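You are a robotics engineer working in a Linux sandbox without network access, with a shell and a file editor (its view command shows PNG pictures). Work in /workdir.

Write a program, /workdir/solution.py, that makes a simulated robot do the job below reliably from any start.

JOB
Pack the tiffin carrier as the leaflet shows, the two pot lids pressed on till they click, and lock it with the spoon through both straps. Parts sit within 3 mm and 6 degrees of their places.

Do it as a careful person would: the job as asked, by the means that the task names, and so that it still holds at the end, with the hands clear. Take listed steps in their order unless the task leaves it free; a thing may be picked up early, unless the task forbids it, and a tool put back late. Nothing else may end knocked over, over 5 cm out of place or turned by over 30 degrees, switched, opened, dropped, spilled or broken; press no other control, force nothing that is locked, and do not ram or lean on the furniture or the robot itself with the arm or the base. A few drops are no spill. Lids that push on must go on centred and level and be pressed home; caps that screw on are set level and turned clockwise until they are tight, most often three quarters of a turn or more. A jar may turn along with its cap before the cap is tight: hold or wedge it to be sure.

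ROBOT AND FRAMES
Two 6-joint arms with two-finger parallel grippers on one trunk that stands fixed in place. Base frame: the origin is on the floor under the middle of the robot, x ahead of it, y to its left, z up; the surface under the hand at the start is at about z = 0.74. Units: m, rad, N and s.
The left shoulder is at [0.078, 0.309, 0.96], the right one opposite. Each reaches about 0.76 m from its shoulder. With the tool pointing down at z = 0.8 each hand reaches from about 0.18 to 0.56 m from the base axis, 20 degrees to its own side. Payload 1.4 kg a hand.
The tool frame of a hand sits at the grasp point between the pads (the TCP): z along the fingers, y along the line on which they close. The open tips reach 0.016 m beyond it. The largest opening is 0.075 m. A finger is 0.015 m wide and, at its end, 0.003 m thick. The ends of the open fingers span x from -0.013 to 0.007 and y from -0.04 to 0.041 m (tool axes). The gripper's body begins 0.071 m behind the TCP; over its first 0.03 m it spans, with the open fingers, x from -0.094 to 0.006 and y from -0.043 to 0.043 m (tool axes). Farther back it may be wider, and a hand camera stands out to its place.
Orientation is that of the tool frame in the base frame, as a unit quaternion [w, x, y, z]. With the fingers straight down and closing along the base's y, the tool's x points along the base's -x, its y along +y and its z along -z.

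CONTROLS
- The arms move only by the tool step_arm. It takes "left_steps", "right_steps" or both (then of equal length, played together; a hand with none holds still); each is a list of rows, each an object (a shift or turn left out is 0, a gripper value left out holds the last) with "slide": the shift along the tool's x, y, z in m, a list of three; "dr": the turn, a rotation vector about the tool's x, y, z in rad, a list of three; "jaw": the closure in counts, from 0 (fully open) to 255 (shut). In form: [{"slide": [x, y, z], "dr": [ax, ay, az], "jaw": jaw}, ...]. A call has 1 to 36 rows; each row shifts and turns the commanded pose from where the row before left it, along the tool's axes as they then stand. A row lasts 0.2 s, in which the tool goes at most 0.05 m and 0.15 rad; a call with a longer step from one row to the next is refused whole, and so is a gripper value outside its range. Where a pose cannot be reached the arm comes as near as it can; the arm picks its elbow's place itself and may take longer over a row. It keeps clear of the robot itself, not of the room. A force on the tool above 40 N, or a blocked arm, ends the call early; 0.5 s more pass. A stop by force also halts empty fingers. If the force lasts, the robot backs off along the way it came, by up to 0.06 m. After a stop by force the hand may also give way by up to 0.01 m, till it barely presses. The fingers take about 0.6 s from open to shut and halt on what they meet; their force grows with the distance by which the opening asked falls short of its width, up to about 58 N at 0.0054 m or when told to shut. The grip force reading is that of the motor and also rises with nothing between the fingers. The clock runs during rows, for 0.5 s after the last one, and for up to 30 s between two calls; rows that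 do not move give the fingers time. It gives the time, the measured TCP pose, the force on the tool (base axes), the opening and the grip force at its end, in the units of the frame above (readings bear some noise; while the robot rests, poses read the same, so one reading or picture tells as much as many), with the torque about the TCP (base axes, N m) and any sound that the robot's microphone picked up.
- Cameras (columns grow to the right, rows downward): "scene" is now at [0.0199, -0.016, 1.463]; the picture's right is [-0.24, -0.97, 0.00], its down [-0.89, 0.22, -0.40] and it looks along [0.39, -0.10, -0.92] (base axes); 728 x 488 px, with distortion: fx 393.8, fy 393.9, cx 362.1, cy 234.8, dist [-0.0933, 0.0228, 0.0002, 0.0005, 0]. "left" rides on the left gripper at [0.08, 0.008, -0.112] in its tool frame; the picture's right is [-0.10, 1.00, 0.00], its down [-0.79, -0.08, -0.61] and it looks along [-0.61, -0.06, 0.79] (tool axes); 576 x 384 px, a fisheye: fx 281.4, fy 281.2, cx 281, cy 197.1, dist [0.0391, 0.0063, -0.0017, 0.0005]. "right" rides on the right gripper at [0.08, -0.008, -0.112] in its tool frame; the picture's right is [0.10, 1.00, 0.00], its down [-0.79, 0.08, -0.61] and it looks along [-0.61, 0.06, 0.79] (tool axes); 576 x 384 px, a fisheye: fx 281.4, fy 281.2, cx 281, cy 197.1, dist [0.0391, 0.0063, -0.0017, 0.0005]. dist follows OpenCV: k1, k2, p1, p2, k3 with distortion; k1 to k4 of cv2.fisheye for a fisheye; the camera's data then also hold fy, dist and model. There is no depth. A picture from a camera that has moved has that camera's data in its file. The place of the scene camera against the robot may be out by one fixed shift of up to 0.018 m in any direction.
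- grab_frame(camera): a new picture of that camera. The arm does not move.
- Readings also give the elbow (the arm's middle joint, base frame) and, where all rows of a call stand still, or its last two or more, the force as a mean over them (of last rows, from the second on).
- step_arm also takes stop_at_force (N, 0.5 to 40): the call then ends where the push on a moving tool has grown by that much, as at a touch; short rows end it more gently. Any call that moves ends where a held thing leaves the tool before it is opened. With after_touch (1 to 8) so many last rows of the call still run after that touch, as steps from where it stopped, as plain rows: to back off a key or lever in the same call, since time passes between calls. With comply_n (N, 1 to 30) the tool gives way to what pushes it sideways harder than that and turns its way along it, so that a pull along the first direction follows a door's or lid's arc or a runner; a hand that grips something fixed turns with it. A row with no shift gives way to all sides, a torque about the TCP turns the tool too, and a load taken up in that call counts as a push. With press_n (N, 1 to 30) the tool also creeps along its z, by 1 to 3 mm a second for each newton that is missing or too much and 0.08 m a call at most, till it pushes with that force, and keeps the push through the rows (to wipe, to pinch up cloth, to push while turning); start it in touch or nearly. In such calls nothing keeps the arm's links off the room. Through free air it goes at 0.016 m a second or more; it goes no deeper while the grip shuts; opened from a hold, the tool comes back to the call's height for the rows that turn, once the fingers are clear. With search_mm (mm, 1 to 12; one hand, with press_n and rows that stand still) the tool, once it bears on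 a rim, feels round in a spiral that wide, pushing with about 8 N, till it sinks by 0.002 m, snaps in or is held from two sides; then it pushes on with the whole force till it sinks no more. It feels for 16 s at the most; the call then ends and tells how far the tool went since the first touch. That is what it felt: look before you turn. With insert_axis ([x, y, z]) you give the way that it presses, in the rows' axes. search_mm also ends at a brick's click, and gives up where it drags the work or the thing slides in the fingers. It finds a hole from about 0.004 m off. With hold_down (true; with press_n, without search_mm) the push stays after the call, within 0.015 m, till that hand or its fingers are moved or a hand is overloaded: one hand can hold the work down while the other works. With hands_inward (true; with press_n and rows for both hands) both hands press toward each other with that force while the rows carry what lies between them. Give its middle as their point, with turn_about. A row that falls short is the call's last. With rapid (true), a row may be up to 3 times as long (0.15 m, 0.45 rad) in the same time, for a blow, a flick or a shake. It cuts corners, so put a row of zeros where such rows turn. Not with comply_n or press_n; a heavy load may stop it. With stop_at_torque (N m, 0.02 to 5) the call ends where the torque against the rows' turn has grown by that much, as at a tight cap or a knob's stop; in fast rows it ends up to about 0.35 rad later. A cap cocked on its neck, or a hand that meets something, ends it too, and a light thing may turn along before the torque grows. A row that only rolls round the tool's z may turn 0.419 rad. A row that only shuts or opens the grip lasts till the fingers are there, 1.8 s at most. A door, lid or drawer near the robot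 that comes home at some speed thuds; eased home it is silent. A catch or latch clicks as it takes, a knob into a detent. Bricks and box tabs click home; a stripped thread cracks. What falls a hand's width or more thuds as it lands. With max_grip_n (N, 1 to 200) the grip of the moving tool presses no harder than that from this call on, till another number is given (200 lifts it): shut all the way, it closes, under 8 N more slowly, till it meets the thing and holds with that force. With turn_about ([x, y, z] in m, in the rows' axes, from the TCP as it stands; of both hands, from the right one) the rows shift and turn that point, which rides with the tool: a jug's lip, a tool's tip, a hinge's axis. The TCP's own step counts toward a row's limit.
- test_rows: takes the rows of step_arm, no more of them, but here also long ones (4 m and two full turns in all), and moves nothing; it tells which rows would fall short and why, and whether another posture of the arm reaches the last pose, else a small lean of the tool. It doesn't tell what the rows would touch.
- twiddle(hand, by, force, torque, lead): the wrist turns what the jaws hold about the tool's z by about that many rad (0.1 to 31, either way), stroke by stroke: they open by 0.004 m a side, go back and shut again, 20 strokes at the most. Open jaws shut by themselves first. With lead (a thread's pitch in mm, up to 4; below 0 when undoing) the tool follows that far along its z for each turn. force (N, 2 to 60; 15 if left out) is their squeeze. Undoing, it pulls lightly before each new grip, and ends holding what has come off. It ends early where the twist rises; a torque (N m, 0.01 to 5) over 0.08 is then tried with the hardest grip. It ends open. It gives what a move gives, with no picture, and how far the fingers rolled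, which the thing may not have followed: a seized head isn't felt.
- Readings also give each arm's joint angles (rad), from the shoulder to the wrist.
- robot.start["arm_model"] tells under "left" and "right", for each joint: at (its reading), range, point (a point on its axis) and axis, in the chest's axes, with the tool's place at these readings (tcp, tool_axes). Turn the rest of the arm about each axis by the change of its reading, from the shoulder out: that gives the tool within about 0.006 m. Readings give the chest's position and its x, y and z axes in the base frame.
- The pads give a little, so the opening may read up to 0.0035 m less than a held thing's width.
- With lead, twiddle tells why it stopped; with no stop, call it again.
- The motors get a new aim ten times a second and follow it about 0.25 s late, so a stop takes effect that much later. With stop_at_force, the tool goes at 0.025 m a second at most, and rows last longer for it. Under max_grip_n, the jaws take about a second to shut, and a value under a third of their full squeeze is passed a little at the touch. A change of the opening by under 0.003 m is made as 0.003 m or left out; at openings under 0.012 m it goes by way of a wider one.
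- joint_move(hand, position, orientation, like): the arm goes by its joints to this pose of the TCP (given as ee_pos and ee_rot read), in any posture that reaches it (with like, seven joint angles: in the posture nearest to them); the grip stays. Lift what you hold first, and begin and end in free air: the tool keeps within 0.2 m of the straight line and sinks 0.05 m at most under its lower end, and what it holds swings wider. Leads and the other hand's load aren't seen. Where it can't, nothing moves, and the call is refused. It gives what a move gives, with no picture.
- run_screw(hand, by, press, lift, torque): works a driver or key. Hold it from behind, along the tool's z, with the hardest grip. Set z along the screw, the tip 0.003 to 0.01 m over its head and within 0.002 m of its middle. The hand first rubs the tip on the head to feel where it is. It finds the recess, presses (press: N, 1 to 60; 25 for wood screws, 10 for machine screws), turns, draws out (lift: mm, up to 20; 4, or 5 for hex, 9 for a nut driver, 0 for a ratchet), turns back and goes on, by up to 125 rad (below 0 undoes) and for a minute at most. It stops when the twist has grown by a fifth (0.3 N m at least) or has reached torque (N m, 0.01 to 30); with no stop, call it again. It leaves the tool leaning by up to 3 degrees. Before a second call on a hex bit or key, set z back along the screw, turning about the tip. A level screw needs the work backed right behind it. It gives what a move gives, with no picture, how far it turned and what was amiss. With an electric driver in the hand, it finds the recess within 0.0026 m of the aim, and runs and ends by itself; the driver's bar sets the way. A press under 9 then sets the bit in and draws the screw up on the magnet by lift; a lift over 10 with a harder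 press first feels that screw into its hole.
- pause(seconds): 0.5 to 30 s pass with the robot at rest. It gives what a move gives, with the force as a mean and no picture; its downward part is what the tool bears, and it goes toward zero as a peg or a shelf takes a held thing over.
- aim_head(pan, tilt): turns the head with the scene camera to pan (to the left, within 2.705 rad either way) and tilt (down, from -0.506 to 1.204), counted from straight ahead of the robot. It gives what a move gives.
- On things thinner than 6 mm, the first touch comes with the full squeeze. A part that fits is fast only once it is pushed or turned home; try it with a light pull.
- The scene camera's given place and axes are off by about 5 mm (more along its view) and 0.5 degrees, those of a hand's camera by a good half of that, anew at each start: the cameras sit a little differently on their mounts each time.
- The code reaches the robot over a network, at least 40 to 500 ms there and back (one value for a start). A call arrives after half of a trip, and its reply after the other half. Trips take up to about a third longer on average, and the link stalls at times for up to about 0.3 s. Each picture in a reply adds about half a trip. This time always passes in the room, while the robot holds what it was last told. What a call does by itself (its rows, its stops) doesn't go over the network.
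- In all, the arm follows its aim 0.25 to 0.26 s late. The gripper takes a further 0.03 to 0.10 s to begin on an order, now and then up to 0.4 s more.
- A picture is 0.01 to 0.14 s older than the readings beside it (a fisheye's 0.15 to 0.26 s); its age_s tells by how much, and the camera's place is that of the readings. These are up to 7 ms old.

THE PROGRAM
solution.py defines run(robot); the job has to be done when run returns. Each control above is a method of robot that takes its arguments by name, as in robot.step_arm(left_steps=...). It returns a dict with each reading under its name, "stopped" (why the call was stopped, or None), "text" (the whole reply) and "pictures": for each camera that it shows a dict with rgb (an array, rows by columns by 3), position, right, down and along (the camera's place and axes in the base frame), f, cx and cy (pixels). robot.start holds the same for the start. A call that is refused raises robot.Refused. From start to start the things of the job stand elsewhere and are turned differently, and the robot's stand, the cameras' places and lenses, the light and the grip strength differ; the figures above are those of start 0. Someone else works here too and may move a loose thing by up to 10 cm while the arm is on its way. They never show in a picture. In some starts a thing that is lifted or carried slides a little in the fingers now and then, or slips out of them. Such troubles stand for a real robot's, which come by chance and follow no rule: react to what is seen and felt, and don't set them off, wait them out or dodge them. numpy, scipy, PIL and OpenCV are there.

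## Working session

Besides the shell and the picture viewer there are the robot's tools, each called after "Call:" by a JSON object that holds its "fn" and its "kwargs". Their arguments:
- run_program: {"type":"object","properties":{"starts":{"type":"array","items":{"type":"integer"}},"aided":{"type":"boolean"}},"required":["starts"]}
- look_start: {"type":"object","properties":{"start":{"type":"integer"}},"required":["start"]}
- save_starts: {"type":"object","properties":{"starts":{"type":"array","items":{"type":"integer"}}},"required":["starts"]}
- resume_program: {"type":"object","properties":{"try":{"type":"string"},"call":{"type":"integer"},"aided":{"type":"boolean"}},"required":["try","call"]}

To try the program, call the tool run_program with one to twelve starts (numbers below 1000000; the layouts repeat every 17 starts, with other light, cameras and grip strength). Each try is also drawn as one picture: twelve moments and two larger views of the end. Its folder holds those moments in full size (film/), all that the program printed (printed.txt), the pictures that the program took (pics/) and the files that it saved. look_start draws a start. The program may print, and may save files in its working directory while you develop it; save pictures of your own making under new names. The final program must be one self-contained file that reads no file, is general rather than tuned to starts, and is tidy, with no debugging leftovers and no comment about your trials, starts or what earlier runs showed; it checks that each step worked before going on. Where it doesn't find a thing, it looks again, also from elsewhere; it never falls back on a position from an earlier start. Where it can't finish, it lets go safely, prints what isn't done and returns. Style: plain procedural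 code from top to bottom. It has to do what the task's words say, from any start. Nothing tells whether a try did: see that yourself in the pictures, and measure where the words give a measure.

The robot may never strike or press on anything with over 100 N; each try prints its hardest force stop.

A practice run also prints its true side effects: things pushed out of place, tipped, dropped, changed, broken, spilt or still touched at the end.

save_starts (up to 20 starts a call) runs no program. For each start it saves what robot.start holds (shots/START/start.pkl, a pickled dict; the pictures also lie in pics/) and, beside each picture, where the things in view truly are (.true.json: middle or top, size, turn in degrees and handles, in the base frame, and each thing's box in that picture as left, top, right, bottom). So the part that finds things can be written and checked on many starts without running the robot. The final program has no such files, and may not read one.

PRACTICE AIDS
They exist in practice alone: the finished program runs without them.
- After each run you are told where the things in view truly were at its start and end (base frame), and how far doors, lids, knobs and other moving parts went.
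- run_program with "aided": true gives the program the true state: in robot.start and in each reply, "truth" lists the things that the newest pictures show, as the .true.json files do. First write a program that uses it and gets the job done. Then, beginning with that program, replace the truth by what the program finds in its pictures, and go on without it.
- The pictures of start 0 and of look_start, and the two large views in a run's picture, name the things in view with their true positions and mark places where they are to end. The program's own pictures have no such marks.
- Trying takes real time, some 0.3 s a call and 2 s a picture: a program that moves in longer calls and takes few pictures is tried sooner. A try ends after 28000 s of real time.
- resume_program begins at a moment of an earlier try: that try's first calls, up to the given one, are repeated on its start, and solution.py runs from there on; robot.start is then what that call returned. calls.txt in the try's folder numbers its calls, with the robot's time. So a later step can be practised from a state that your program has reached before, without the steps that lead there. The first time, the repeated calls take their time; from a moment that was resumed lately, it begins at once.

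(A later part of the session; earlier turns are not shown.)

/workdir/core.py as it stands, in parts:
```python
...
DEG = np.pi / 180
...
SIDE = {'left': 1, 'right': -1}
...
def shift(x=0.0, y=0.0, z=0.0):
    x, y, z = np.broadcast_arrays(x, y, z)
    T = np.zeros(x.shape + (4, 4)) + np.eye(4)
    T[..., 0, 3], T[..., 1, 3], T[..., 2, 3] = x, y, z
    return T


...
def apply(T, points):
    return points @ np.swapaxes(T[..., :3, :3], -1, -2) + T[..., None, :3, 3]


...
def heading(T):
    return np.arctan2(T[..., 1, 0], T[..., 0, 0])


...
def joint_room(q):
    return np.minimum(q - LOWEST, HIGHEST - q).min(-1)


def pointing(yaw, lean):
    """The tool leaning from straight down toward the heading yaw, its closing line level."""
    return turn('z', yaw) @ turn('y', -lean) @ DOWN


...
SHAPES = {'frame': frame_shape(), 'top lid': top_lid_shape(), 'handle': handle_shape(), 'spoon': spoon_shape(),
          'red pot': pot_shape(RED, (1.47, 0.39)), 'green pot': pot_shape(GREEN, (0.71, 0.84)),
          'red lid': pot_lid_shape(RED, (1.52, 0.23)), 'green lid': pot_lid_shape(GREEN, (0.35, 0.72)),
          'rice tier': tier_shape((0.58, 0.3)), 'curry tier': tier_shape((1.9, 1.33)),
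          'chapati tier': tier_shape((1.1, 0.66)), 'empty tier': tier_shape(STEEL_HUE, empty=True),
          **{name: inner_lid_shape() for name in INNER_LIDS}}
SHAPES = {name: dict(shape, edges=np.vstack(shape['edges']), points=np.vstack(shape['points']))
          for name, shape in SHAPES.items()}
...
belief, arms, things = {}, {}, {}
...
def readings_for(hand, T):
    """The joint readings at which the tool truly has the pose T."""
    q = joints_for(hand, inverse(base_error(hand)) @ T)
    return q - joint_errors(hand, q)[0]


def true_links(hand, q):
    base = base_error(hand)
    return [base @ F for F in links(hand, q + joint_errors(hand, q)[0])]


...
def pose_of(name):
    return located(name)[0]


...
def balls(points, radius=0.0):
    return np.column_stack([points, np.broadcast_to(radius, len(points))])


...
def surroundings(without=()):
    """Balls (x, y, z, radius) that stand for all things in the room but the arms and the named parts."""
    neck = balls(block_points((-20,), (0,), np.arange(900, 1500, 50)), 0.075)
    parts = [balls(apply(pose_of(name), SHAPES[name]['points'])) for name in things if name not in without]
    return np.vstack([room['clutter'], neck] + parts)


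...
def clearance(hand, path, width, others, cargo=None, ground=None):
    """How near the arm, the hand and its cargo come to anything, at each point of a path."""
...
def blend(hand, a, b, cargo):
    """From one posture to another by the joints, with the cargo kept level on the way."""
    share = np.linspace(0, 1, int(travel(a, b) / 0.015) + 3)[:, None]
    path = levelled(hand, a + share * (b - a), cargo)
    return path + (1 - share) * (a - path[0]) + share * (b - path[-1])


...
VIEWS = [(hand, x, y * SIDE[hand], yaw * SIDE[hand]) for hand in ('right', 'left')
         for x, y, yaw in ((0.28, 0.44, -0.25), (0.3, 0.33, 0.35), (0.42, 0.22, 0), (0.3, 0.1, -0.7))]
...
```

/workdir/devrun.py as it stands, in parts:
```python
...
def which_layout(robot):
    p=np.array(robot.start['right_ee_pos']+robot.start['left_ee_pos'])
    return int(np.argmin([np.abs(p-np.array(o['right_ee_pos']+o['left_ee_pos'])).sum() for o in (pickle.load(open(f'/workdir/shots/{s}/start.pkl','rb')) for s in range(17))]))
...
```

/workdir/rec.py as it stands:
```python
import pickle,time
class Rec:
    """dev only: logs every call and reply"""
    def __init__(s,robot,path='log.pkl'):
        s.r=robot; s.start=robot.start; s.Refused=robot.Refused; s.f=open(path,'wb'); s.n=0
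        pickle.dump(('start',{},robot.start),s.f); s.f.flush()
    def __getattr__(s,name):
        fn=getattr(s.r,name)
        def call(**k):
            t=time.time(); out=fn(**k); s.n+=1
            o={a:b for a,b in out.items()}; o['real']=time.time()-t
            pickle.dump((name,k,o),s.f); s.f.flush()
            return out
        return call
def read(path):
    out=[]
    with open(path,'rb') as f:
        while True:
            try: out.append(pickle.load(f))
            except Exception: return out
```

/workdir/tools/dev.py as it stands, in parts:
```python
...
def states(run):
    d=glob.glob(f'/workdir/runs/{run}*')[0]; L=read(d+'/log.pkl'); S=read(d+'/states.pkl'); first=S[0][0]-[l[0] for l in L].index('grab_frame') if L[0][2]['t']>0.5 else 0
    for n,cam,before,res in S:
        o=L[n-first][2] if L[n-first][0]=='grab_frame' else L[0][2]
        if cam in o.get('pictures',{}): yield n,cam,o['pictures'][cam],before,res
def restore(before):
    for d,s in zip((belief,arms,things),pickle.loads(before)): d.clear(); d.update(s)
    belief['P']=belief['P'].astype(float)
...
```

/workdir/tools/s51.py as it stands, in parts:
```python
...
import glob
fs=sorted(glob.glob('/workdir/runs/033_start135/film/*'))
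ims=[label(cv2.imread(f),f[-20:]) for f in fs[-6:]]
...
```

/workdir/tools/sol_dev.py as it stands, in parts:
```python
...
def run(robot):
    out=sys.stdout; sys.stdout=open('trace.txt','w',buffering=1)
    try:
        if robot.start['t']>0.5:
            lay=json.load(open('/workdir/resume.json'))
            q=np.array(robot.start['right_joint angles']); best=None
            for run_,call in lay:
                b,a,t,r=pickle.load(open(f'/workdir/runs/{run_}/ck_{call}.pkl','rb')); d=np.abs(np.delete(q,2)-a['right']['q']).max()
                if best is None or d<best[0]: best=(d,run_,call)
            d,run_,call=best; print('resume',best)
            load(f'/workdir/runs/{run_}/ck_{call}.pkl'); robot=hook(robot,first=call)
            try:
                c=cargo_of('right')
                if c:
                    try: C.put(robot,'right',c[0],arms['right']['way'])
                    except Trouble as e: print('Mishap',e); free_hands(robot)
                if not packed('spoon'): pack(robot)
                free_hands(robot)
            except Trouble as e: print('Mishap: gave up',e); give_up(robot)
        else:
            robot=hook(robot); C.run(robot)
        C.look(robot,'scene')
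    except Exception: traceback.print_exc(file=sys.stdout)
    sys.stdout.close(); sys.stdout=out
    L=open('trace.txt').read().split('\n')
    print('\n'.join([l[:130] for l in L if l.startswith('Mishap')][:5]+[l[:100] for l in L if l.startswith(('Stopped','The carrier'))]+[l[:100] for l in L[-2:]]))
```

View /workdir/view/a.png

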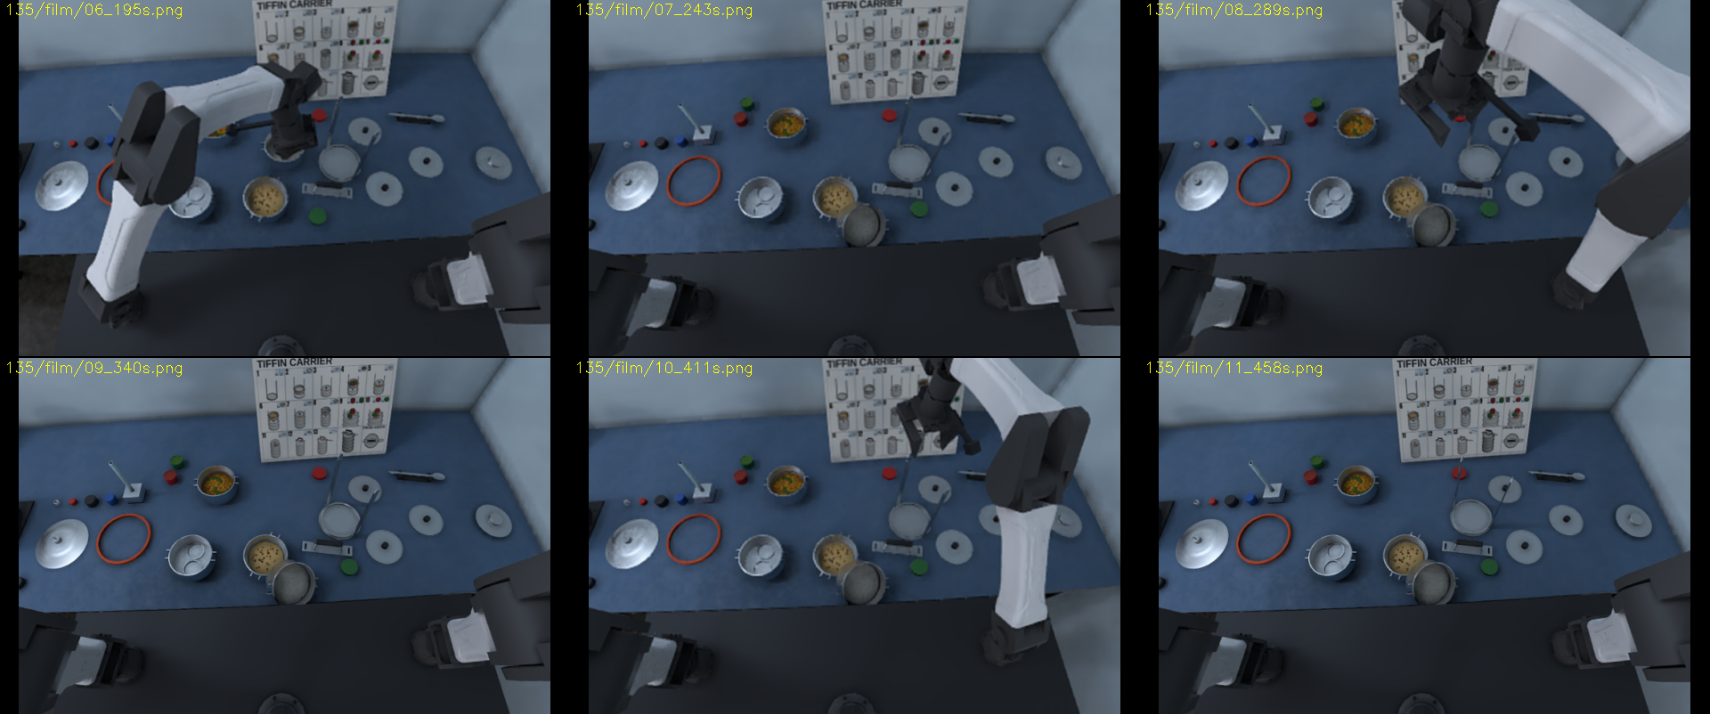

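```bash
cd /workdir; sed -n 985,1200p core.py
```

```text
def surroundings(without=()):
    """Balls (x, y, z, radius) that stand for all things in the room but the arms and the named parts."""
    neck = balls(block_points((-20,), (0,), np.arange(900, 1500, 50)), 0.075)
    parts = [balls(apply(pose_of(name), SHAPES[name]['points'])) for name in things if name not in without]
    return np.vstack([room['clutter'], neck] + parts)


def off_stand(hand, frames, corners):
    """The gap between an arm and the slab that the robot's shoulders stand on."""
    starts, ends, radii = arm_rods(hand, frames)
    points = np.concatenate([apply(frames[6], corners), starts[:, 1:], ends[:, 1:]], 1)
    gaps = np.maximum(points[..., 0] - STAND_FRONT, points[..., 2] - STAND_TOP) - 0.007
    return (gaps - np.r_[np.zeros(len(corners)), radii[1:], radii[1:]]).min(1)


def clearance(hand, path, width, others, cargo=None, ground=None):
    """How near the arm, the hand and its cargo come to anything, at each point of a path."""
    frames = true_links(hand, path)
    starts, ends, radii = arm_rods(hand, frames)
    corners = np.vstack([piece['corners'] + (0, aside, 0) for piece, aside in hand_pieces(width)])
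    body = apply(frames[6], corners)
    gap = np.minimum(off_stand(hand, frames, corners), off_stand(hand, links(hand, path), corners))
    gap = np.minimum(np.minimum(gap, FAR), body[..., 1].min(1) - room['wall'])
    for end in (starts[:, 1:], ends[:, 1:]):
        above = np.minimum(end[..., 2] - (ground or TABLE), end[..., 1] - room['wall'])
        gap = np.minimum(gap, (above - radii[1:]).min(1))
    if ground:
        gap = np.minimum(gap, body[..., 2].min(1) - ground)
    foot = starts[:, :1] - (0, 0, 0.07)
    outer = np.concatenate([body, ends[:, -1:]], 1)
    own = rod_distance(outer, np.concatenate([foot, starts[:, :1]], 1), np.concatenate([starts[:, :1], ends[:, :1]], 1))
    gap = np.minimum(gap, own.min((1, 2)) - 0.064)
    for i in range(len(radii)):
        span = np.vstack([starts[:, i], ends[:, i]])
        reach = (radii[i] + FAR + others[:, 3])[:, None]
        near = others[((others[:, :3] > span.min(0) - reach) & (others[:, :3] < span.max(0) + reach)).all(1)]
        if len(near):
            distance = rod_distance(near[:, :3], starts[:, i:i + 1], ends[:, i:i + 1])[..., 0]
            gap = np.minimum(gap, (distance - near[:, 3]).min(1) - radii[i])
    local = apply(inverse(frames[6]), others[:, :3])
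    local[..., 1] = np.abs(local[..., 1])
    off_middle = np.abs(local - (-0.045, 0, -0.034)) - others[:, 3:]
    at, which = np.nonzero((off_middle < np.array([52, 65, 50]) * MM + FAR).all(-1))
    near = local[at, which]
    inside = [((near - (0, aside, 0)) @ piece['planes'][:, :3].T + piece['planes'][:, 3]).max(1)
              for piece, aside in [(PALM, 0)] + [(piece, width / 2) for piece in FINGERS[1]]]
    np.minimum.at(gap, at, np.min(inside, 0) - others[which, 3])
    if cargo:
        shape, T = SHAPES[cargo[0]], frames[6] @ cargo[1]
        local = apply(inverse(T), others[:, :3]) / MM
        local[..., 0] = np.maximum(np.abs(local[..., 0]) - shape['radius'] + shape['girth'], 0)
        aside = np.linalg.norm(local[..., :2], axis=-1) - shape['girth']
        beyond = np.maximum(aside, np.abs(local[..., 2] - shape['height'] / 2) - shape['height'] / 2) * MM
        front = np.maximum(T[:, 0, 3] - shape['radius'] * MM - STAND_FRONT, T[:, 2, 3] - STAND_TOP)
        own = rod_distance(T[:, None, :3, 3], starts[:, :1], ends[:, :1])[:, 0, 0] - shape['radius'] * MM - 0.06
        gap = np.min([gap, (beyond - others[:, 3]).min(1), front, own, T[:, 2, 3] - ground,
                      T[:, 1, 3] - shape['radius'] * MM - room['wall']], 0)
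    return gap


def straight(hand, poses, step=0.008):
    """The path along straight lines through the given poses of the tool."""
    way = [poses[0]]
    for a, b in zip(poses, poses[1:]):
        motion = to_six(inverse(a) @ b)
        count = int(max(np.linalg.norm(motion[:3]), 0.2 * np.linalg.norm(motion[3:])) / step) + 1
        way += [a @ to_pose(motion * (i + 1) / count) for i in range(count)]
    return readings_for(hand, np.array(way))


def levelled(hand, path, cargo):
    """Postures with the wrist turned so that the cargo is level."""
    if cargo is None:
        return path
    frames = true_links(hand, path)
    T, wrist = frames[6] @ cargo[1], shift(*frames[4][:, :3, 3].T)
    righting = turn('z', heading(T)) @ inverse(T) @ shift(*T[:, :3, 3].T)
    return readings_for(hand, wrist @ righting @ inverse(wrist) @ frames[6])


def travel(a, b):
    return np.linalg.norm((a - b) * LEVERS, axis=-1)


def blend(hand, a, b, cargo):
    """From one posture to another by the joints, with the cargo kept level on the way."""
    share = np.linspace(0, 1, int(travel(a, b) / 0.015) + 3)[:, None]
    path = levelled(hand, a + share * (b - a), cargo)
    return path + (1 - share) * (a - path[0]) + share * (b - path[-1])


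def route(hand, start, goal, width, cargo=None):
    """A free path between two postures: the shortest over waypoints above them and strewn between."""
    others = np.vstack([surroundings(cargo[:1] if cargo else ()), arm_balls(OTHER[hand], arms[OTHER[hand]]['q'])])
    nodes = ends = np.array([start, goal])
    tight = clearance(hand, ends, width, others, cargo, room['ground'])
    tools = true_links(hand, ends)[6]

    def slack(path, margin):
        away = np.linalg.norm(true_links(hand, path)[6][:, None, :3, 3] - tools[:, :3, 3], axis=-1)
        wanted = np.minimum(margin, (tight - 0.003 + 8 * margin * np.maximum(away - 0.015, 0)).min(1))
        return np.minimum(0.2 * (joint_room(path) - min(0.03, joint_room(ends).min() - 0.01)),
                          clearance(hand, path, width, others, cargo, room['ground']) - wanted)

    for count, margin in ((30, 0.024), (120, 0.022), (200, 0.016), (200, 0.01), (400, 0.008)):
        rise = np.repeat(np.arange(0.03, 0.3, 0.03), 2)
        above = readings_for(hand, shift(z=rise) @ np.tile(tools, (len(rise) // 2, 1, 1)))
        between = start + rng.uniform(-0.1, 1.1, (count, 6)).mean(1, keepdims=True) * (goal - start)
        between = np.where(rng.random((count, 1)) < 0.5, between, ends[rng.integers(2, size=count)])
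        offsets = rng.normal((-0.03, 0, 0.08), (0.06, 0.06, 0.09), (count, 3))
        strewn = readings_for(hand, shift(*offsets.T) @ true_links(hand, between + rng.normal(0, 0.15, (count, 6)))[6])
        fresh = levelled(hand, np.vstack([above, strewn]), cargo)
        nodes = np.vstack([nodes, fresh[slack(fresh, margin) > 0]])
        cost, legs, scaled = travel(nodes[:, None], nodes) + 0.03, {}, nodes * LEVERS
        for _ in range(30 + count // 2):
            before = dijkstra(cost, indices=0, return_predecessors=True)[1]
            if before[1] < 0:
                break
            chain = [1]
            while chain[0] != 0:
                chain.insert(0, before[chain[0]])
            for i, j in zip(chain, chain[1:]):
                if (i, j) not in legs:
                    legs[i, j] = blend(hand, nodes[i], nodes[j], cargo)
                    free = slack(legs[i, j], margin)
                    if free.min() < 0 or np.abs(np.diff(legs[i, j], axis=0)).max() > 0.35:
                        worst = scaled[i] + np.argmin(free) / (len(free) - 1) * (scaled[j] - scaled[i])
                        passing = rod_distance(worst[None], scaled[:, None], scaled[None])[:, 0]
                        cost[passing < -1.5 * free.min()] = np.inf
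                        cost[i, j] = cost[j, i] = np.inf
                        break
            else:
                return np.vstack([start[None]] + [legs[pair][1:] for pair in zip(chain, chain[1:])])
    raise Trouble(f'no free way for the {hand} hand')


# ---------------------------------------------------------------- where to take hold

def grasps(name):
    """Poses of the tool on a part, with their cost: the camera sees best with little lean."""
    shape = SHAPES[name]
    around, yaw, roll, lean = grid(shape.get('around', (0,)), shape.get('facings', (0,)), shape.get('rolls', (0,)),
                                   (*range(-32, 41, 8), 46, 50, 53))
    poses = (turn('z', around * DEG) @ shift(*np.array(shape['hold']) * MM) @ turn('x', roll * DEG)
             @ pointing(yaw * DEG, lean * DEG) @ inverse(PINCH))
    costs = (np.maximum(0, lean - 12) / 18) ** 2 + (np.minimum(0, lean) / 25) ** 2 + (around / 90) ** 2
    return poses, costs + (roll / shape.get('bad_roll', 20)) ** 2


def likenesses(name):
    """The turns about its axis that leave a part looking the same."""
    return turn('z', np.arange(0, 2 * np.pi - 0.01, SHAPES[name].get('period', 10 * DEG)))


def opening(name):
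    return min(0.075, (SHAPES[name]['thickness'] + 2 * SHAPES[name]['spare']) * MM)


def strain(path):
    """The cost of postures near the ends of the joints' travel or with a nearly straight elbow."""
    return (np.maximum(0, 1 - joint_room(path) / 0.3) ** 2 + np.maximum(0, 4.5 - (path[..., 2] - CRANK) / 0.2) ** 2
            + 0.05 * path[..., 5] ** 2)


def options(name, poses, hands=HANDS, grasp=None, graze=0.0, shunned=(), care=0.5):
    """The least cost of leading a part through poses, by hand, grasp and likeness of the part.

    It is higher where the stand would hide the part from the hand's camera, and near shunned poses of the tool;
    care is the weight of the grasp's own cost.
    """
    tools, own = grasps(name) if grasp is None else (grasp[None], np.zeros(1))
    ways = poses @ likenesses(name)[:, None]
    last = ways[:, -1] @ tools[:, None]
    extra = care * own[:, None] + sum(np.exp(-((last - T)[..., :3, :3] ** 2).sum((-2, -1)) / 0.12) for T in shunned)
    least = np.full((2, len(tools), len(ways)), np.inf)
    for hand in hands:
        keys = readings_for(hand, ways @ tools[:, None, None])
        unseen = np.clip(behind_stand(poses[-1, :3, 3], (last @ MOUNT[hand])[..., :3, 3]) / 0.05 + 0.5, 0, 1)
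        costs = strain(keys).max(-1) + extra + 5 * unseen ** 2
        least[HANDS.index(hand)] = np.where(joint_room(keys).min(-1) > 0.06, costs, np.inf)
    others = surroundings((name,)) - (0, 0, 0, graze)
    return dict(name=name, ways=ways, tools=tools, least=least, known={}, others=others)


def full_cost(option, key):
    """The cost of a hand and grasp with regard to what stands around, and the part's poses in their best likeness."""
    if key not in option['known']:
        hand, grasp, width = HANDS[key[0]], option['tools'][key[1]], opening(option['name'])
        costs, best = option['least'][key], (np.inf, None)
        for i in np.argsort(costs):
            if costs[i] >= best[0]:
                break
            way = option['ways'][i]
            keys = readings_for(hand, way @ grasp)
            own = balls(apply(way[-1], SHAPES[option['name']]['points']))
            gap = min(clearance(hand, keys, width, option['others']).min(),
                      0.006 + clearance(hand, keys[-1:], width, own)[0])
            if gap > 0.002:
                path = straight(hand, way @ grasp, 0.015)
                gap = min(gap, clearance(hand, path, width, option['others']).min())
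                cost = costs[i] + 3 * max(0, 1 - gap / 0.014) ** 2
                if gap > 0.002 and cost < best[0] and np.abs(np.diff(path, axis=0)).max() < 0.3:
                    best = (cost, way)
        option['known'][key] = best
    return option['known'][key]


def pair_bounds(first, last):
    return first['least'].min(-1) + last['least'].min(-1)


def best_leg(first, last, limit=np.inf):
    """The cheapest hand and grasp that serve at both ends of a leg."""
    bounds, best = pair_bounds(first, last), dict(cost=limit)
    for key in zip(*np.unravel_index(np.argsort(bounds, None), bounds.shape)):
        if bounds[key] >= best['cost']:
```

```bash
cd /workdir/tools; cat > s52.py <<'E'
from dev import *
for run in ('033_start135','032_start135'):
    print(run); last=None
    for n,cam,raw,before,res in states(run):
        restore(before)
        if 'frame' not in things: continue
        T=pose_of('frame'); s=((T[:3,3]*1e3).round(-1).tolist(),round(heading(T)/DEG,-1))
        if s!=last: print(n,cam,(T[:3,3]*1e3).round(),round(heading(T)/DEG))
        last=s
L=read('/workdir/runs/033_start135/log.pkl')
for i,(n,k,o) in enumerate(L):
    if 48<=i<=55 and 'right_ee_pos' in o: print(i,n,np.round(o['right_ee_pos'],3),np.round(o['right_joint angles'],2),np.round(o['right_elbow'],2),o.get('stopped'),o['text'][-150:].replace('\n','|') if 'sound' in o['text'] else '')
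E
python s52.py; grep -n "frae!" ../runs/032_start135/trace.txt | head
```

```text
033_start135
10 right [ 419. -190.  740.] 33
032_start135Traceback (most recent call last):
  File "/workdir/tools/s52.py", line 4, in <module>
    for n,cam,raw,before,res in states(run):
                                ~~~~~~^^^^^
  File "/workdir/tools/dev.py", line 53, in states
    d=glob.glob(f'/workdir/runs/{run}*')[0]; L=read(d+'/log.pkl'); S=read(d+'/states.pkl'); first=S[0][0]-[l[0] for l in L].index('grab_frame') if L[0][2]['t']>0.5 else 0
                                               ~~~~^^^^^^^^^^^^^^
  File "/workdir/rec.py", line 17, in read
    with open(path,'rb') as f:
         ~~~~^^^^^^^^^^^
FileNotFoundError: [Errno 2] No such file or directory: '/workdir/runs/032_start135/log.pkl'
grep: ../runs/032_start135/trace.txt: No such file or directory
```

```bash
cd /workdir/tools; cat > s52.py <<'E'
from dev import *
L=read('/workdir/runs/033_start135/log.pkl')
S={n:b for n,cam,raw,b,res in states('033_start135')}
for i,(n,k,o) in enumerate(L):
    if 48<=i<=55 and 'right_ee_pos' in o: print(i,n,np.round(o['right_ee_pos'],3),np.round(o['right_joint angles'],2),np.round(o['right_elbow'],2),o.get('stopped'),o['text'][-150:].replace('\n','|') if 'sound' in o['text'] else '')
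restore(S[50]); q0=arms['right']['q'].copy(); restore(S[52]); q1=arms['right']['q'].copy()
path=blend('right',q0,q1,None)
fr=balls(apply(pose_of('frame'),SHAPES['frame']['points']))
print(fr[:,2].max()); print((clearance('right',path,0.075,fr)*1e3).round()); print((true_links('right',path)[6][:,:3,3]*1e3).round()[::3])
print(L[51][1])
E
python s52.py; ls ../runs/032_start135/pics | grep scene | sort -n | tr '\n' ' '; sed -n 90,200p ../runs/032_start135/calls.txt | cut -c1-100 | grep -v grab | head -60
```

```text
49 step_arm [ 0.5  -0.21  0.95] [ 0.19  0.9   0.    0.62  1.52  1.55 -0.1 ] [ 0.28 -0.26  1.12] None 
51 step_arm [ 0.4  -0.08  1.05] [ 0.6   0.57  0.    0.8   1.53  1.52 -0.39] [ 0.19 -0.21  1.18] None 
53 step_arm [ 0.08 -0.55  1.12] [-1.5  -0.45  0.    1.72  1.14  1.6   0.24] [ 0.05 -0.21  1.2 ] None 
54 step_arm [ 0.09 -0.53  1.08] [-1.46 -0.37  0.    1.75  1.26  1.56 -0.  ] [ 0.05 -0.22  1.21] None 
55 step_arm [ 0.09 -0.53  1.08] [-1.45 -0.37  0.    1.75  1.26  1.56 -0.  ] [ 0.05 -0.22  1.21] None 
0.9653714494193082
[ 5. -1.  3.  1. 11. 21. 28. 19. 17. 22. 28. 33. 38. 42. 47. 52. 56. 60. 60.]
[[ 499. -209.  954.]
 [ 487. -181.  972.]
 [ 473. -155.  989.]
 [ 457. -130. 1005.]
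 [ 439. -106. 1021.]
 [ 419.  -85. 1036.]
 [ 397.  -65. 1051.]]
{'right_steps': [{'slide': [0.0035688793214539993, 0.01146607816370837, -0.018776842935714244], 'dr': [0.0012909993001255222, -0.023711809172255918, -0.03182471801141782]}, {'slide': [1.7628310605366515e-05, 0.015464153970689898, -0.008189973649783466], 'dr': [-0.01044855845440236, -0.01313082057611126, -0.05834945498948362]}, {'slide': [-3.0031426296261987e-05, 0.02164361423738148, -0.012039704708034171], 'dr': [-0.007002104006491835, -0.01853608789209819, -0.08752958608421894]}, {'slide': [-0.0007174408496209428, 0.02146693420772189, -0.011818939353311131], 'dr': [-0.007270210989594782, -0.018792710051583162, -0.087456893132635]}, {'slide': [-0.0013913316269671405, 0.021252937593947252, -0.01159513306636295], 'dr': [-0.007523944930458884, -0.019095418305664073, -0.08736600093916762]}, {'slide': [-0.002049263856776895, 0.021003022257334802, -0.011368567727632395], 'dr': [-0.007759895051981152, -0.019443430958906483, -0.08725700307614134]}, {'slide': [-0.0026889343477802252, 0.020718750662843233, -0.011139526489983176], 'dr': [-0.00797469177128827, -0.01983574935589946, -0.08712999866319902]}, {'slide': [-0.0033081879898746447, 0.020401837266150413, -0.01090829327785503], 'dr': [-0.008165019679082263, -0.020271160017183515, -0.08698509222640215]}, {'slide': [-0.002756214706904625, 0.01338238176055867, -0.007115594675573433], 'dr': [-0.00553410511345248, -0.013777095312268927, -0.057900795238624486]}, {'slide': [-0.0015821760368718851, 0.006612217559783529, -0.0035039710569824134], 'dr': [-0.0027909167812451294, -0.0069719253673023625, -0.028921661339655992]}, {}, {}]}
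000_scene.json 000_scene.png 011_scene.json 011_scene.png 039_scene.json 039_scene.png 040_scene.json 040_scene.png 069_scene.json 069_scene.png 097_scene.json 097_scene.png 121_scene.json 121_scene.png 130_scene.json 130_scene.png 131_scene.json 131_scene.png 152_scene.json 152_scene.png 174_scene.json 174_scene.png 175_scene.json 175_scene.png 196_scene.json 196_scene.png 218_scene.json 218_scene.png 219_scene.json 219_scene.png 239_scene.json 239_scene.png 260_scene.json 260_scene.png 261_scene.json 261_scene.png 281_scene.json 281_scene.png 302_scene.json 302_scene.png 303_scene.json 303_scene.png 323_scene.json 323_scene.png 344_scene.json 344_scene.png 345_scene.json 345_scene.png 365_scene.json 365_scene.png 371_scene.json 371_scene.png 372_scene.json 372_scene.png 392_scene.json 392_scene.png 413_scene.json 413_scene.png 414_scene.json 414_scene.png 433_scene.json 433_scene.png 454_scene.json 454_scene.png 455_scene.json 455_scene.png 474_scene.json 474_scene.png 494_scene.json 494_scene.png 495_scene.json 495_scene.png 514_scene.json 514_scene.png 534_scene.json 534_scene.png 535_scene.json 535_scene.png 554_scene.json 554_scene.png 574_scene.json 574_scene.png 575_scene.json 575_scene.png 594_scene.json 594_scene.png 614_scene.json 614_scene.png 615_scene.json 615_scene.png 634_scene.json 634_scene.png 654_scene.json 654_scene.png 655_scene.json 655_scene.png 674_scene.json 674_scene.png 694_scene.json 694_scene.png 695_scene.json 695_scene.png 714_scene.json 714_scene.png 734_scene.json 734_scene.png 735_scene.json 735_scene.png 754_scene.json 754_scene.png 774_scene.json 774_scene.png 775_scene.json 775_scene.png 794_scene.json 794_scene.png 814_scene.json 814_scene.png 815_scene.json 815_scene.png 834_scene.json 834_scene.png 854_scene.json 854_scene.png 855_scene.json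 855_scene.png 874_scene.json 874_scene.png 894_scene.json 894_scene.png 895_scene.json 895_scene.png 914_scene.json 914_scene.png 934_scene.json 934_scene.png 935_scene.json 935_scene.png 954_scene.json 954_scene.png 974_scene.json 974_scene.png 975_scene.json 975_scene.png 994_scene.json 994_scene.png 1014_scene.json 1014_scene.png 1015_scene.json 1015_scene.png 90 224.9 s step_arm
92 228.4 s step_arm
93 229.2 s joint_move
94 230.0 s joint_move
95 231.4 s step_arm
96 235.6 s step_arm
97 242.7 s step_arm
99 244.4 s joint_move
100 252.4 s step_arm
101 253.8 s step_arm
104 257.0 s step_arm
105 264.6 s step_arm
108 269.9 s step_arm
110 273.0 s step_arm
112 277.6 s step_arm
114 281.8 s step_arm
116 289.1 s step_arm
117 293.2 s step_arm
119 296.3 s step_arm
121 300.7 s step_arm
123 304.5 s step_arm
125 311.7 s step_arm
127 317.1 s step_arm
129 320.6 s step_arm
131 325.2 s step_arm
133 330.1 s step_arm
135 337.6 s step_arm
136 342.3 s step_arm
138 345.3 s step_arm
140 350.2 s step_arm
142 354.0 s step_arm
144 355.7 s step_arm
145 362.8 s step_arm
148 367.9 s step_arm
150 371.0 s step_arm
152 375.6 s step_arm
154 379.7 s step_arm
156 387.1 s step_arm
157 391.1 s step_arm
159 394.2 s step_arm
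161 398.5 s step_arm
163 402.3 s step_arm
165 409.6 s step_arm
167 414.9 s step_arm
169 418.2 s step_arm
171 422.9 s step_arm
173 427.4 s step_arm
175 435.0 s step_arm
176 439.7 s step_arm
178 442.7 s step_arm
180 447.7 s step_arm
182 451.4 s step_arm
184 453.1 s step_arm
185 460.2 s step_arm
188 465.4 s step_arm
190 468.5 s step_arm
192 473.2 s step_arm
194 477.2 s step_arm
196 484.5 s step_arm
197 488.8 s step_arm
```

```bash
cd /workdir; grep -n "def readings_for" -A32 core.py; grep -n "^def go" -A30 core.py; grep -n "def joint_room" -A6 core.py; grep -n "go(robot" core.py; sed -n 1712,1775p core.py
```

```text
529:def readings_for(hand, T):
530-    """The joint readings at which the tool truly has the pose T."""
531-    q = joints_for(hand, inverse(base_error(hand)) @ T)
532-    return q - joint_errors(hand, q)[0]
533-
534-
535-def true_links(hand, q):
536-    base = base_error(hand)
537-    return [base @ F for F in links(hand, q + joint_errors(hand, q)[0])]
538-
539-
540-def located(name):
541-    """The pose of a hand, a part or the table, and how it moves with the filter's state."""
542-    J = np.zeros((6, SIZE))
543-    if name == 'table':
544-        return shift(z=TABLE), J
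545-    if name in SIDE:
546-        frames = true_links(name, arms[name]['q'])
547-        twists = joint_twists(name, frames).T
548-        J[:, AT[name, 'base']] = adjoint(SHOULDER[name])
549-        J[:, AT[name, 'offset']] = J[:, AT[name, 'play']] = twists
550-        J[:, AT[name, 'bend']] = twists * joint_errors(name, arms[name]['q'])[1]
551-        return frames[6], J
552-    return carried(located(things[name]['carrier']), things[name]['pose'], name)
553-
554-
555-def carried(carrier, pose, key):
556-    T = carrier[0] @ pose @ to_pose(belief['x'][AT[key]])
557-    J = carrier[1].copy()
558-    J[:, AT[key]] += adjoint(T)
559-    return T, J
560-
561-
1406:def go(robot, hand, goal, gap=None):
1407-    """Takes a free way to a posture."""
1408-    arm, cargo = arms[hand], cargo_of(hand)
1409-    path = route(hand, arm['q'], goal, max(arm['width'], gap or 0), cargo)
1410-    drive(robot, hand, path, 0.12 if cargo else 0.2, gap=gap)
1411-
1412-
1413-def slide(robot, hand, poses, speed=0.06, load=None):
1414-    """Goes straight through the given poses of the tool."""
1415-    drive(robot, hand, straight(hand, [pose_of(hand), *poses])[1:], speed, load)
1416-
1417-
1418-def rise(robot, hand, height, speed=0.06):
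1419-    """Goes straight up, as far as the joints allow."""
1420-    path = straight(hand, [pose_of(hand), shift(z=height) @ pose_of(hand)], 0.004)
1421-    drive(robot, hand, path[np.minimum.accumulate(joint_room(path) > min(0.03, joint_room(path[0]) - 0.004))], speed)
1422-
1423-
1424-def park(robot, hand):
1425-    if travel(arms[hand]['q'], PARKED) > 0.03:
1426-        go(robot, hand, PARKED, 0.075)
1427-
1428-
1429-def picture_of(robot, camera):
1430-    return prepare(robot.grab_frame(camera=camera)['pictures'][camera], camera)
1431-
1432-
1433-def look(robot, *cameras):
1434-    """Studies a new picture from each camera; tells for each part in view how well it was found."""
1435-    for name, thing in things.items():
1436-        if thing['carrier'] in SIDE:
177:def joint_room(q):
178-    return np.minimum(q - LOWEST, HIGHEST - q).min(-1)
179-
180-
181-def pointing(yaw, lean):
182-    """The tool leaning from straight down toward the heading yaw, its closing line level."""
183-    return turn('z', yaw) @ turn('y', -lean) @ DOWN
1406:def go(robot, hand, goal, gap=None):
1426:        go(robot, hand, PARKED, 0.075)
1679:    go(robot, hand, readings_for(hand, shift(x, y, 1.05) @ pointing(yaw, 0.08)), 0.075)
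1724:                go(robot, camera, readings_for(camera, shift(x - 0.06, y, 1.09) @ pointing(0.4, 0.3)), 0.075)
1914:    go(robot, hand, readings_for(hand, pose_of(name) @ shift(z=rise_of(name)) @ grasp), opening(name))
1965:    go(robot, OTHER[hand], vantage(OTHER[hand], line[2], heading(pose_of('frame')), others))
2059:def let_go(robot, hand, name, way):
2092:    go(robot, hand, readings_for(hand, tool_for(hand, name, like(name, poses_of(way)[0], end))))
2108:    let_go(robot, hand, name, way)
        doubt('frame', spread(1, 0, 0, 2))
        study(picture)


def find_carrier(robot):
    """Looks for the loaded carrier farther and farther around where it stood, from the head and from a hand."""
    for reach in (0, 10, 40):
        for hand in SIDE:
            park(robot, hand)
        for camera in ('scene', 'right'):
            if camera in SIDE:
                x, y = pose_of('frame')[:2, 3]
                go(robot, camera, readings_for(camera, shift(x - 0.06, y, 1.09) @ pointing(0.4, 0.3)), 0.075)
            doubt('frame', spread(reach, 0, 0, reach / 5))
            if carrier_seen(look(robot, camera)):
                return
    raise Trouble('the carrier is not to be seen')


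def survey(robot):
    """Finds the parts and maps all else, with the hands above anything that may stand on the table."""
    room.update(ground=0.98, wall=-0.63, clutter=np.zeros((0, 4)), tried={}, fell={})
    for hand in SIDE:
        slide(robot, hand, [shift(z=max(0.01, 1.06 - pose_of(hand)[2, 3])) @ pose_of(hand)], 0.15)
    for hand in SIDE:
        park(robot, hand)
    robot.aim_head(pan=-0.05, tilt=1.1)
    room['head'] = inspect(robot, 'scene')['position']
    solid = np.ones((len(MAP_Z), len(MAP_X), len(MAP_Y)), bool)
    for view in VIEWS:
        carve(view_from(robot, view, thorough=True), solid)
    park(robot, 'left')
    find_missing(robot)
    carve(inspect(robot, 'scene'), solid)
    map_room(solid)
    room['ground'] = TABLE + 0.04


# ---------------------------------------------------------------- the parts' ways into the carrier
# A stop on a part's way: the thing it is reckoned from, the place on that and the tolerance (mm).
# The last stop is where the part is to stay. Tiers and the top lid enter between the straps from
# the side, so that they cannot catch on the straps' tips.

HANDOVER = (0.33, 0.0)
SKEW = 165 * DEG
TAPS = np.array([(0, 0), (0, 1), (0, -1), (1, 0), (-1, 0), (0, 2), (0, -2),
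                 (1.4, -1.4), (1.4, 1.4), (-1.4, 1.4), (-1.4, -1.4), (0, 0)])


def stop(reference, place, tolerance, degrees=1.0):
    turns = degrees * np.array([DEG, DEG, max(0.8 * DEG, 0.015 * tolerance[1])])
    return dict(reference=reference, pose=shift(*np.array(place) * MM),
                tolerance=np.r_[np.array(tolerance) * MM, turns])


def straight_down(reference, heights, x=0, y=0, short=2.8):
    """From a loose stop to a fine one just above an opening, and on into it."""
    tolerances = [(2.5, 2.5, 4), (0.8, 0.8, 1.5)] + [(2, 2, 3)] * (len(heights) - 3) + [(2, 2, short)]
    return [stop(reference, (x, y, z), tolerance) for z, tolerance in zip(heights, tolerances)]


def spoon_way():
    """Fine stops just before each strap, and steps all along so short that a blocked one cannot tip the carrier."""
    fine = {157: ((1.2, 0.9, 0.5), 0.6), 37: ((1.5, 1.2, 0.8), 0.7)}
```

```bash
cd /workdir/tools; grep -n "^def joints_for" -A32 ../core.py; grep -n "LOWEST\b.*=\|HIGHEST.*=" ../core.py | head -3; cat > s53.py <<'E'
from dev import *
S={n:b for n,cam,raw,b,res in states('033_start135')}
restore(S[50])
for dx,dyaw in ((0,0),(0.05,-0.3),(-0.04,-0.3),(-0.04,0.3)):
    print(dx,dyaw)
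    for hand,x,y,yaw in VIEWS:
        T=shift(x+dx,y,1.05)@pointing(yaw+dyaw*SIDE[hand],0.08); q=readings_for(hand,T)
        print('  ',hand,x,y,q.round(2),round(joint_room(q),2),((true_links(hand,q)[6][:3,3]-T[:3,3])*1e3).round(), (clearance(hand,q[None],0.075,surroundings(),None,0.98)*1e3).round())
print('carrier')
for x in (0.34,0.38,0.42,0.46,0.5,0.55):
  for y in (-0.35,-0.2,-0.05,0.1):
    T=shift(x - 0.06, y, 1.09) @ pointing(0.4, 0.3); q=readings_for('right',T); print(x,y,round(joint_room(q),2),((true_links('right',q)[6][:3,3]-T[:3,3])*1e3).round(),end=' | ')
  print()
E
python s53.py
```

```text
159:def joints_for(hand, T):
160-    """Joint angles that give the tool's pose; out of reach, the elbow is left straight."""
161-    side = SIDE[hand]
162-    wrist = inverse(SHOULDER[hand]) @ T @ inverse(TOOL)
163-    swing = np.arctan2(wrist[..., 1, 3], wrist[..., 0, 3])
164-    local = turn('z', -swing) @ wrist
165-    along = -local[..., :3, 2]
166-    aside = np.arcsin(np.clip(along[..., 1], -1, 1))
167-    pitch = np.arctan2(along[..., 0], along[..., 2]) % (2 * np.pi)
168-    out = local[..., 0, 3] - 0.02 - WRIST * np.sin(pitch)
169-    up = local[..., 2, 3] - WRIST * np.cos(pitch)
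170-    bend = np.arccos(np.clip((out ** 2 + up ** 2 - UPPER ** 2 - FORE ** 2) / (2 * UPPER * FORE), -1, 1))
171-    lift = np.arctan2(out, up) - np.arctan2(FORE * np.sin(bend), UPPER + FORE * np.cos(bend))
172-    roll = heading(turn('x', -aside) @ turn('y', np.pi - pitch) @ local)
173-    return np.stack([-side * swing, lift, bend + CRANK, pitch - lift - bend - CRANK,
174-                     np.pi / 2 + side * aside, side * roll], -1)
175-
176-
177-def joint_room(q):
178-    return np.minimum(q - LOWEST, HIGHEST - q).min(-1)
179-
180-
181-def pointing(yaw, lean):
182-    """The tool leaning from straight down toward the heading yaw, its closing line level."""
183-    return turn('z', yaw) @ turn('y', -lean) @ DOWN
184-
185-
186-# ---------------------------------------------------------------- shapes
187-# An outline is a list of edge samples, one row each: place, tangent, normal of the face that it
188-# bounds, the way out of that face, the colour (r, g, b) by which the face exceeds what lies beyond
189-# it (zeros: unknown), whether it shows only as a silhouette (-1: never as one), whether it has to be
190-# there, and the pixels by which blur moves it outward.
191-# A shape has an outline on the table (edges) and maybe another when off it (aloft); walls, discs and
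119:LOWEST = np.array([-2.0, -1.2, CRANK + 0.35, -1.535, 0.035, -2.059])
120:HIGHEST = np.array([2.0, 2.05, 3.05, 1.535, 3.106, 2.059])
0 0
   right 0.28 -0.44 [-0.46  0.12  1.41  1.62  1.53 -0.7 ] -0.08 [ 0. -0.  0.] [54.]
   right 0.3 -0.33 [-0.15  0.08  1.46  1.59  1.59  0.21] -0.06 [ 0. -0.  0.] [54.]
   right 0.42 -0.22 [0.18 0.76 0.47 1.91 1.58 0.19] -0.37 [ 0. -0.  0.] [24.]
   right 0.3 -0.1 [ 0.65  0.36  1.11  1.66  1.54 -0.05] -0.12 [0. 0. 0.] [54.]
   left 0.28 0.44 [-0.49  0.05  1.49  1.51  1.47 -0.77] 0.03 [-0.  0. -0.] [53.]
   left 0.3 0.33 [-0.15 -0.    1.54  1.48  1.54  0.17] 0.05 [-0.  0. -0.] [53.]
   left 0.42 0.22 [0.2  0.56 0.8  1.66 1.54 0.17] -0.12 [ 0.  0. -0.] [47.]
   left 0.3 0.1 [ 0.7   0.28  1.2   1.53  1.52 -0.03] 0.01 [ 0.  0. -0.] [53.]
0.05 -0.3
   right 0.28 -0.44 [-0.38  0.29  1.2   1.67  1.51 -0.92] -0.13 [ 0. -0.  0.] [54.]
   right 0.3 -0.33 [-0.1   0.29  1.21  1.63  1.56 -0.04] -0.1 [ 0. -0.  0.] [54.]
   right 0.42 -0.22 [ 0.18  0.92  0.26  1.95  1.55 -0.11] -0.42 [-27.  -5. -21.] [22.]
   right 0.3 -0.1 [ 0.59  0.57  0.8   1.77  1.52 -0.4 ] -0.24 [0. 0. 0.] [54.]
   left 0.28 0.44 [-0.4   0.2   1.32  1.54  1.46 -0.98] -0.0 [-0.  0. -0.] [53.]
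   left 0.3 0.33 [-0.1   0.19  1.32  1.5   1.52 -0.08] 0.03 [ 0.  0. -0.] [53.]
   left 0.42 0.22 [ 0.2   0.9   0.24  1.88  1.51 -0.13] -0.35 [-13.   3. -11.] [19.]
   left 0.3 0.1 [ 0.64  0.46  0.95  1.61  1.49 -0.39] -0.07 [ 0.  0. -0.] [53.]
-0.04 -0.3
   right 0.28 -0.44 [-0.51 -0.03  1.57  1.63  1.51 -1.05] -0.1 [ 0. -0.  0.] [54.]
   right 0.3 -0.33 [-0.13 -0.06  1.6   1.59  1.56 -0.08] -0.06 [ 0. -0.  0.] [54.]
   right 0.42 -0.22 [ 0.23  0.47  0.96  1.71  1.55 -0.07] -0.17 [ 0. -0.  0.] [53.]
   right 0.3 -0.1 [ 0.75  0.22  1.29  1.62  1.53 -0.24] -0.08 [0. 0. 0.] [54.]
   left 0.28 0.44 [-0.54 -0.11  1.64  1.53  1.46 -1.13] 0.0 [-0.  0. -0.] [53.]
   left 0.3 0.33 [-0.14 -0.15  1.67  1.5   1.52 -0.12] 0.04 [ 0.  0. -0.] [48.]
   left 0.42 0.22 [ 0.25  0.36  1.11  1.55  1.52 -0.08] -0.02 [ 0.  0. -0.] [53.]
   left 0.3 0.1 [ 0.81  0.16  1.36  1.5   1.5  -0.22] 0.04 [ 0.  0. -0.] [53.]
-0.04 0.3
   right 0.28 -0.44 [-0.55  0.01  1.53  1.6   1.54 -0.5 ] -0.07 [ 0. -0.  0.] [54.]
   right 0.3 -0.33 [-0.2  -0.07  1.61  1.6   1.61  0.45] -0.07 [ 0. -0.  0.] [54.]
   right 0.42 -0.22 [0.18 0.45 0.98 1.71 1.6  0.49] -0.17 [ 0. -0.  0.] [54.]
   right 0.3 -0.1 [0.69 0.22 1.3  1.62 1.57 0.3 ] -0.08 [0. 0. 0.] [54.]
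   left 0.28 0.44 [-0.59 -0.07  1.6   1.5   1.49 -0.58] 0.04 [-0.  0. -0.] [53.]
   left 0.3 0.33 [-0.21 -0.16  1.68  1.5   1.56  0.4 ] 0.03 [-0.  0. -0.] [53.]
   left 0.42 0.22 [0.2  0.34 1.13 1.56 1.56 0.47] -0.02 [ 0.  0. -0.] [53.]
   left 0.3 0.1 [0.75 0.15 1.36 1.5  1.54 0.32] 0.03 [ 0.  0. -0.] [53.]
carrier
0.34 -0.35 -0.07 [ 0. -0.  0.] | 0.34 -0.2 -0.01 [ 0. -0.  0.] | 0.34 -0.05 -0.08 [0. 0. 0.] | 0.34 0.1 -0.33 [-17. -30. -31.] | 
0.38 -0.35 -0.06 [ 0. -0.  0.] | 0.38 -0.2 -0.01 [ 0. -0.  0.] | 0.38 -0.05 -0.13 [ 0. -0.  0.] | 0.38 0.1 -0.33 [-26. -39. -41.] | 
0.42 -0.35 -0.08 [ 0. -0.  0.] | 0.42 -0.2 -0.03 [ 0. -0.  0.] | 0.42 -0.05 -0.33 [ 0. -0.  0.] | 0.42 0.1 -0.33 [-38. -49. -50.] | 
0.46 -0.35 -0.14 [ 0. -0.  0.] | 0.46 -0.2 -0.11 [ 0. -0.  0.] | 0.46 -0.05 -0.33 [-13.  -9. -15.] | 0.46 0.1 -0.33 [-52. -59. -61.] | 
0.5 -0.35 -0.4 [-0.  0. -0.] | 0.5 -0.2 -0.36 [-2. -1. -2.] | 0.5 -0.05 -0.33 [-29. -18. -31.] | 0.5 0.1 -0.33 [-68. -70. -71.] | 
0.55 -0.35 -0.33 [-26.   3. -24.] | 0.55 -0.2 -0.33 [-28.  -6. -26.] | 0.55 -0.05 -0.33 [-53. -30. -50.] | 0.55 0.1 -0.33 [-92. -83. -85.] | 
```

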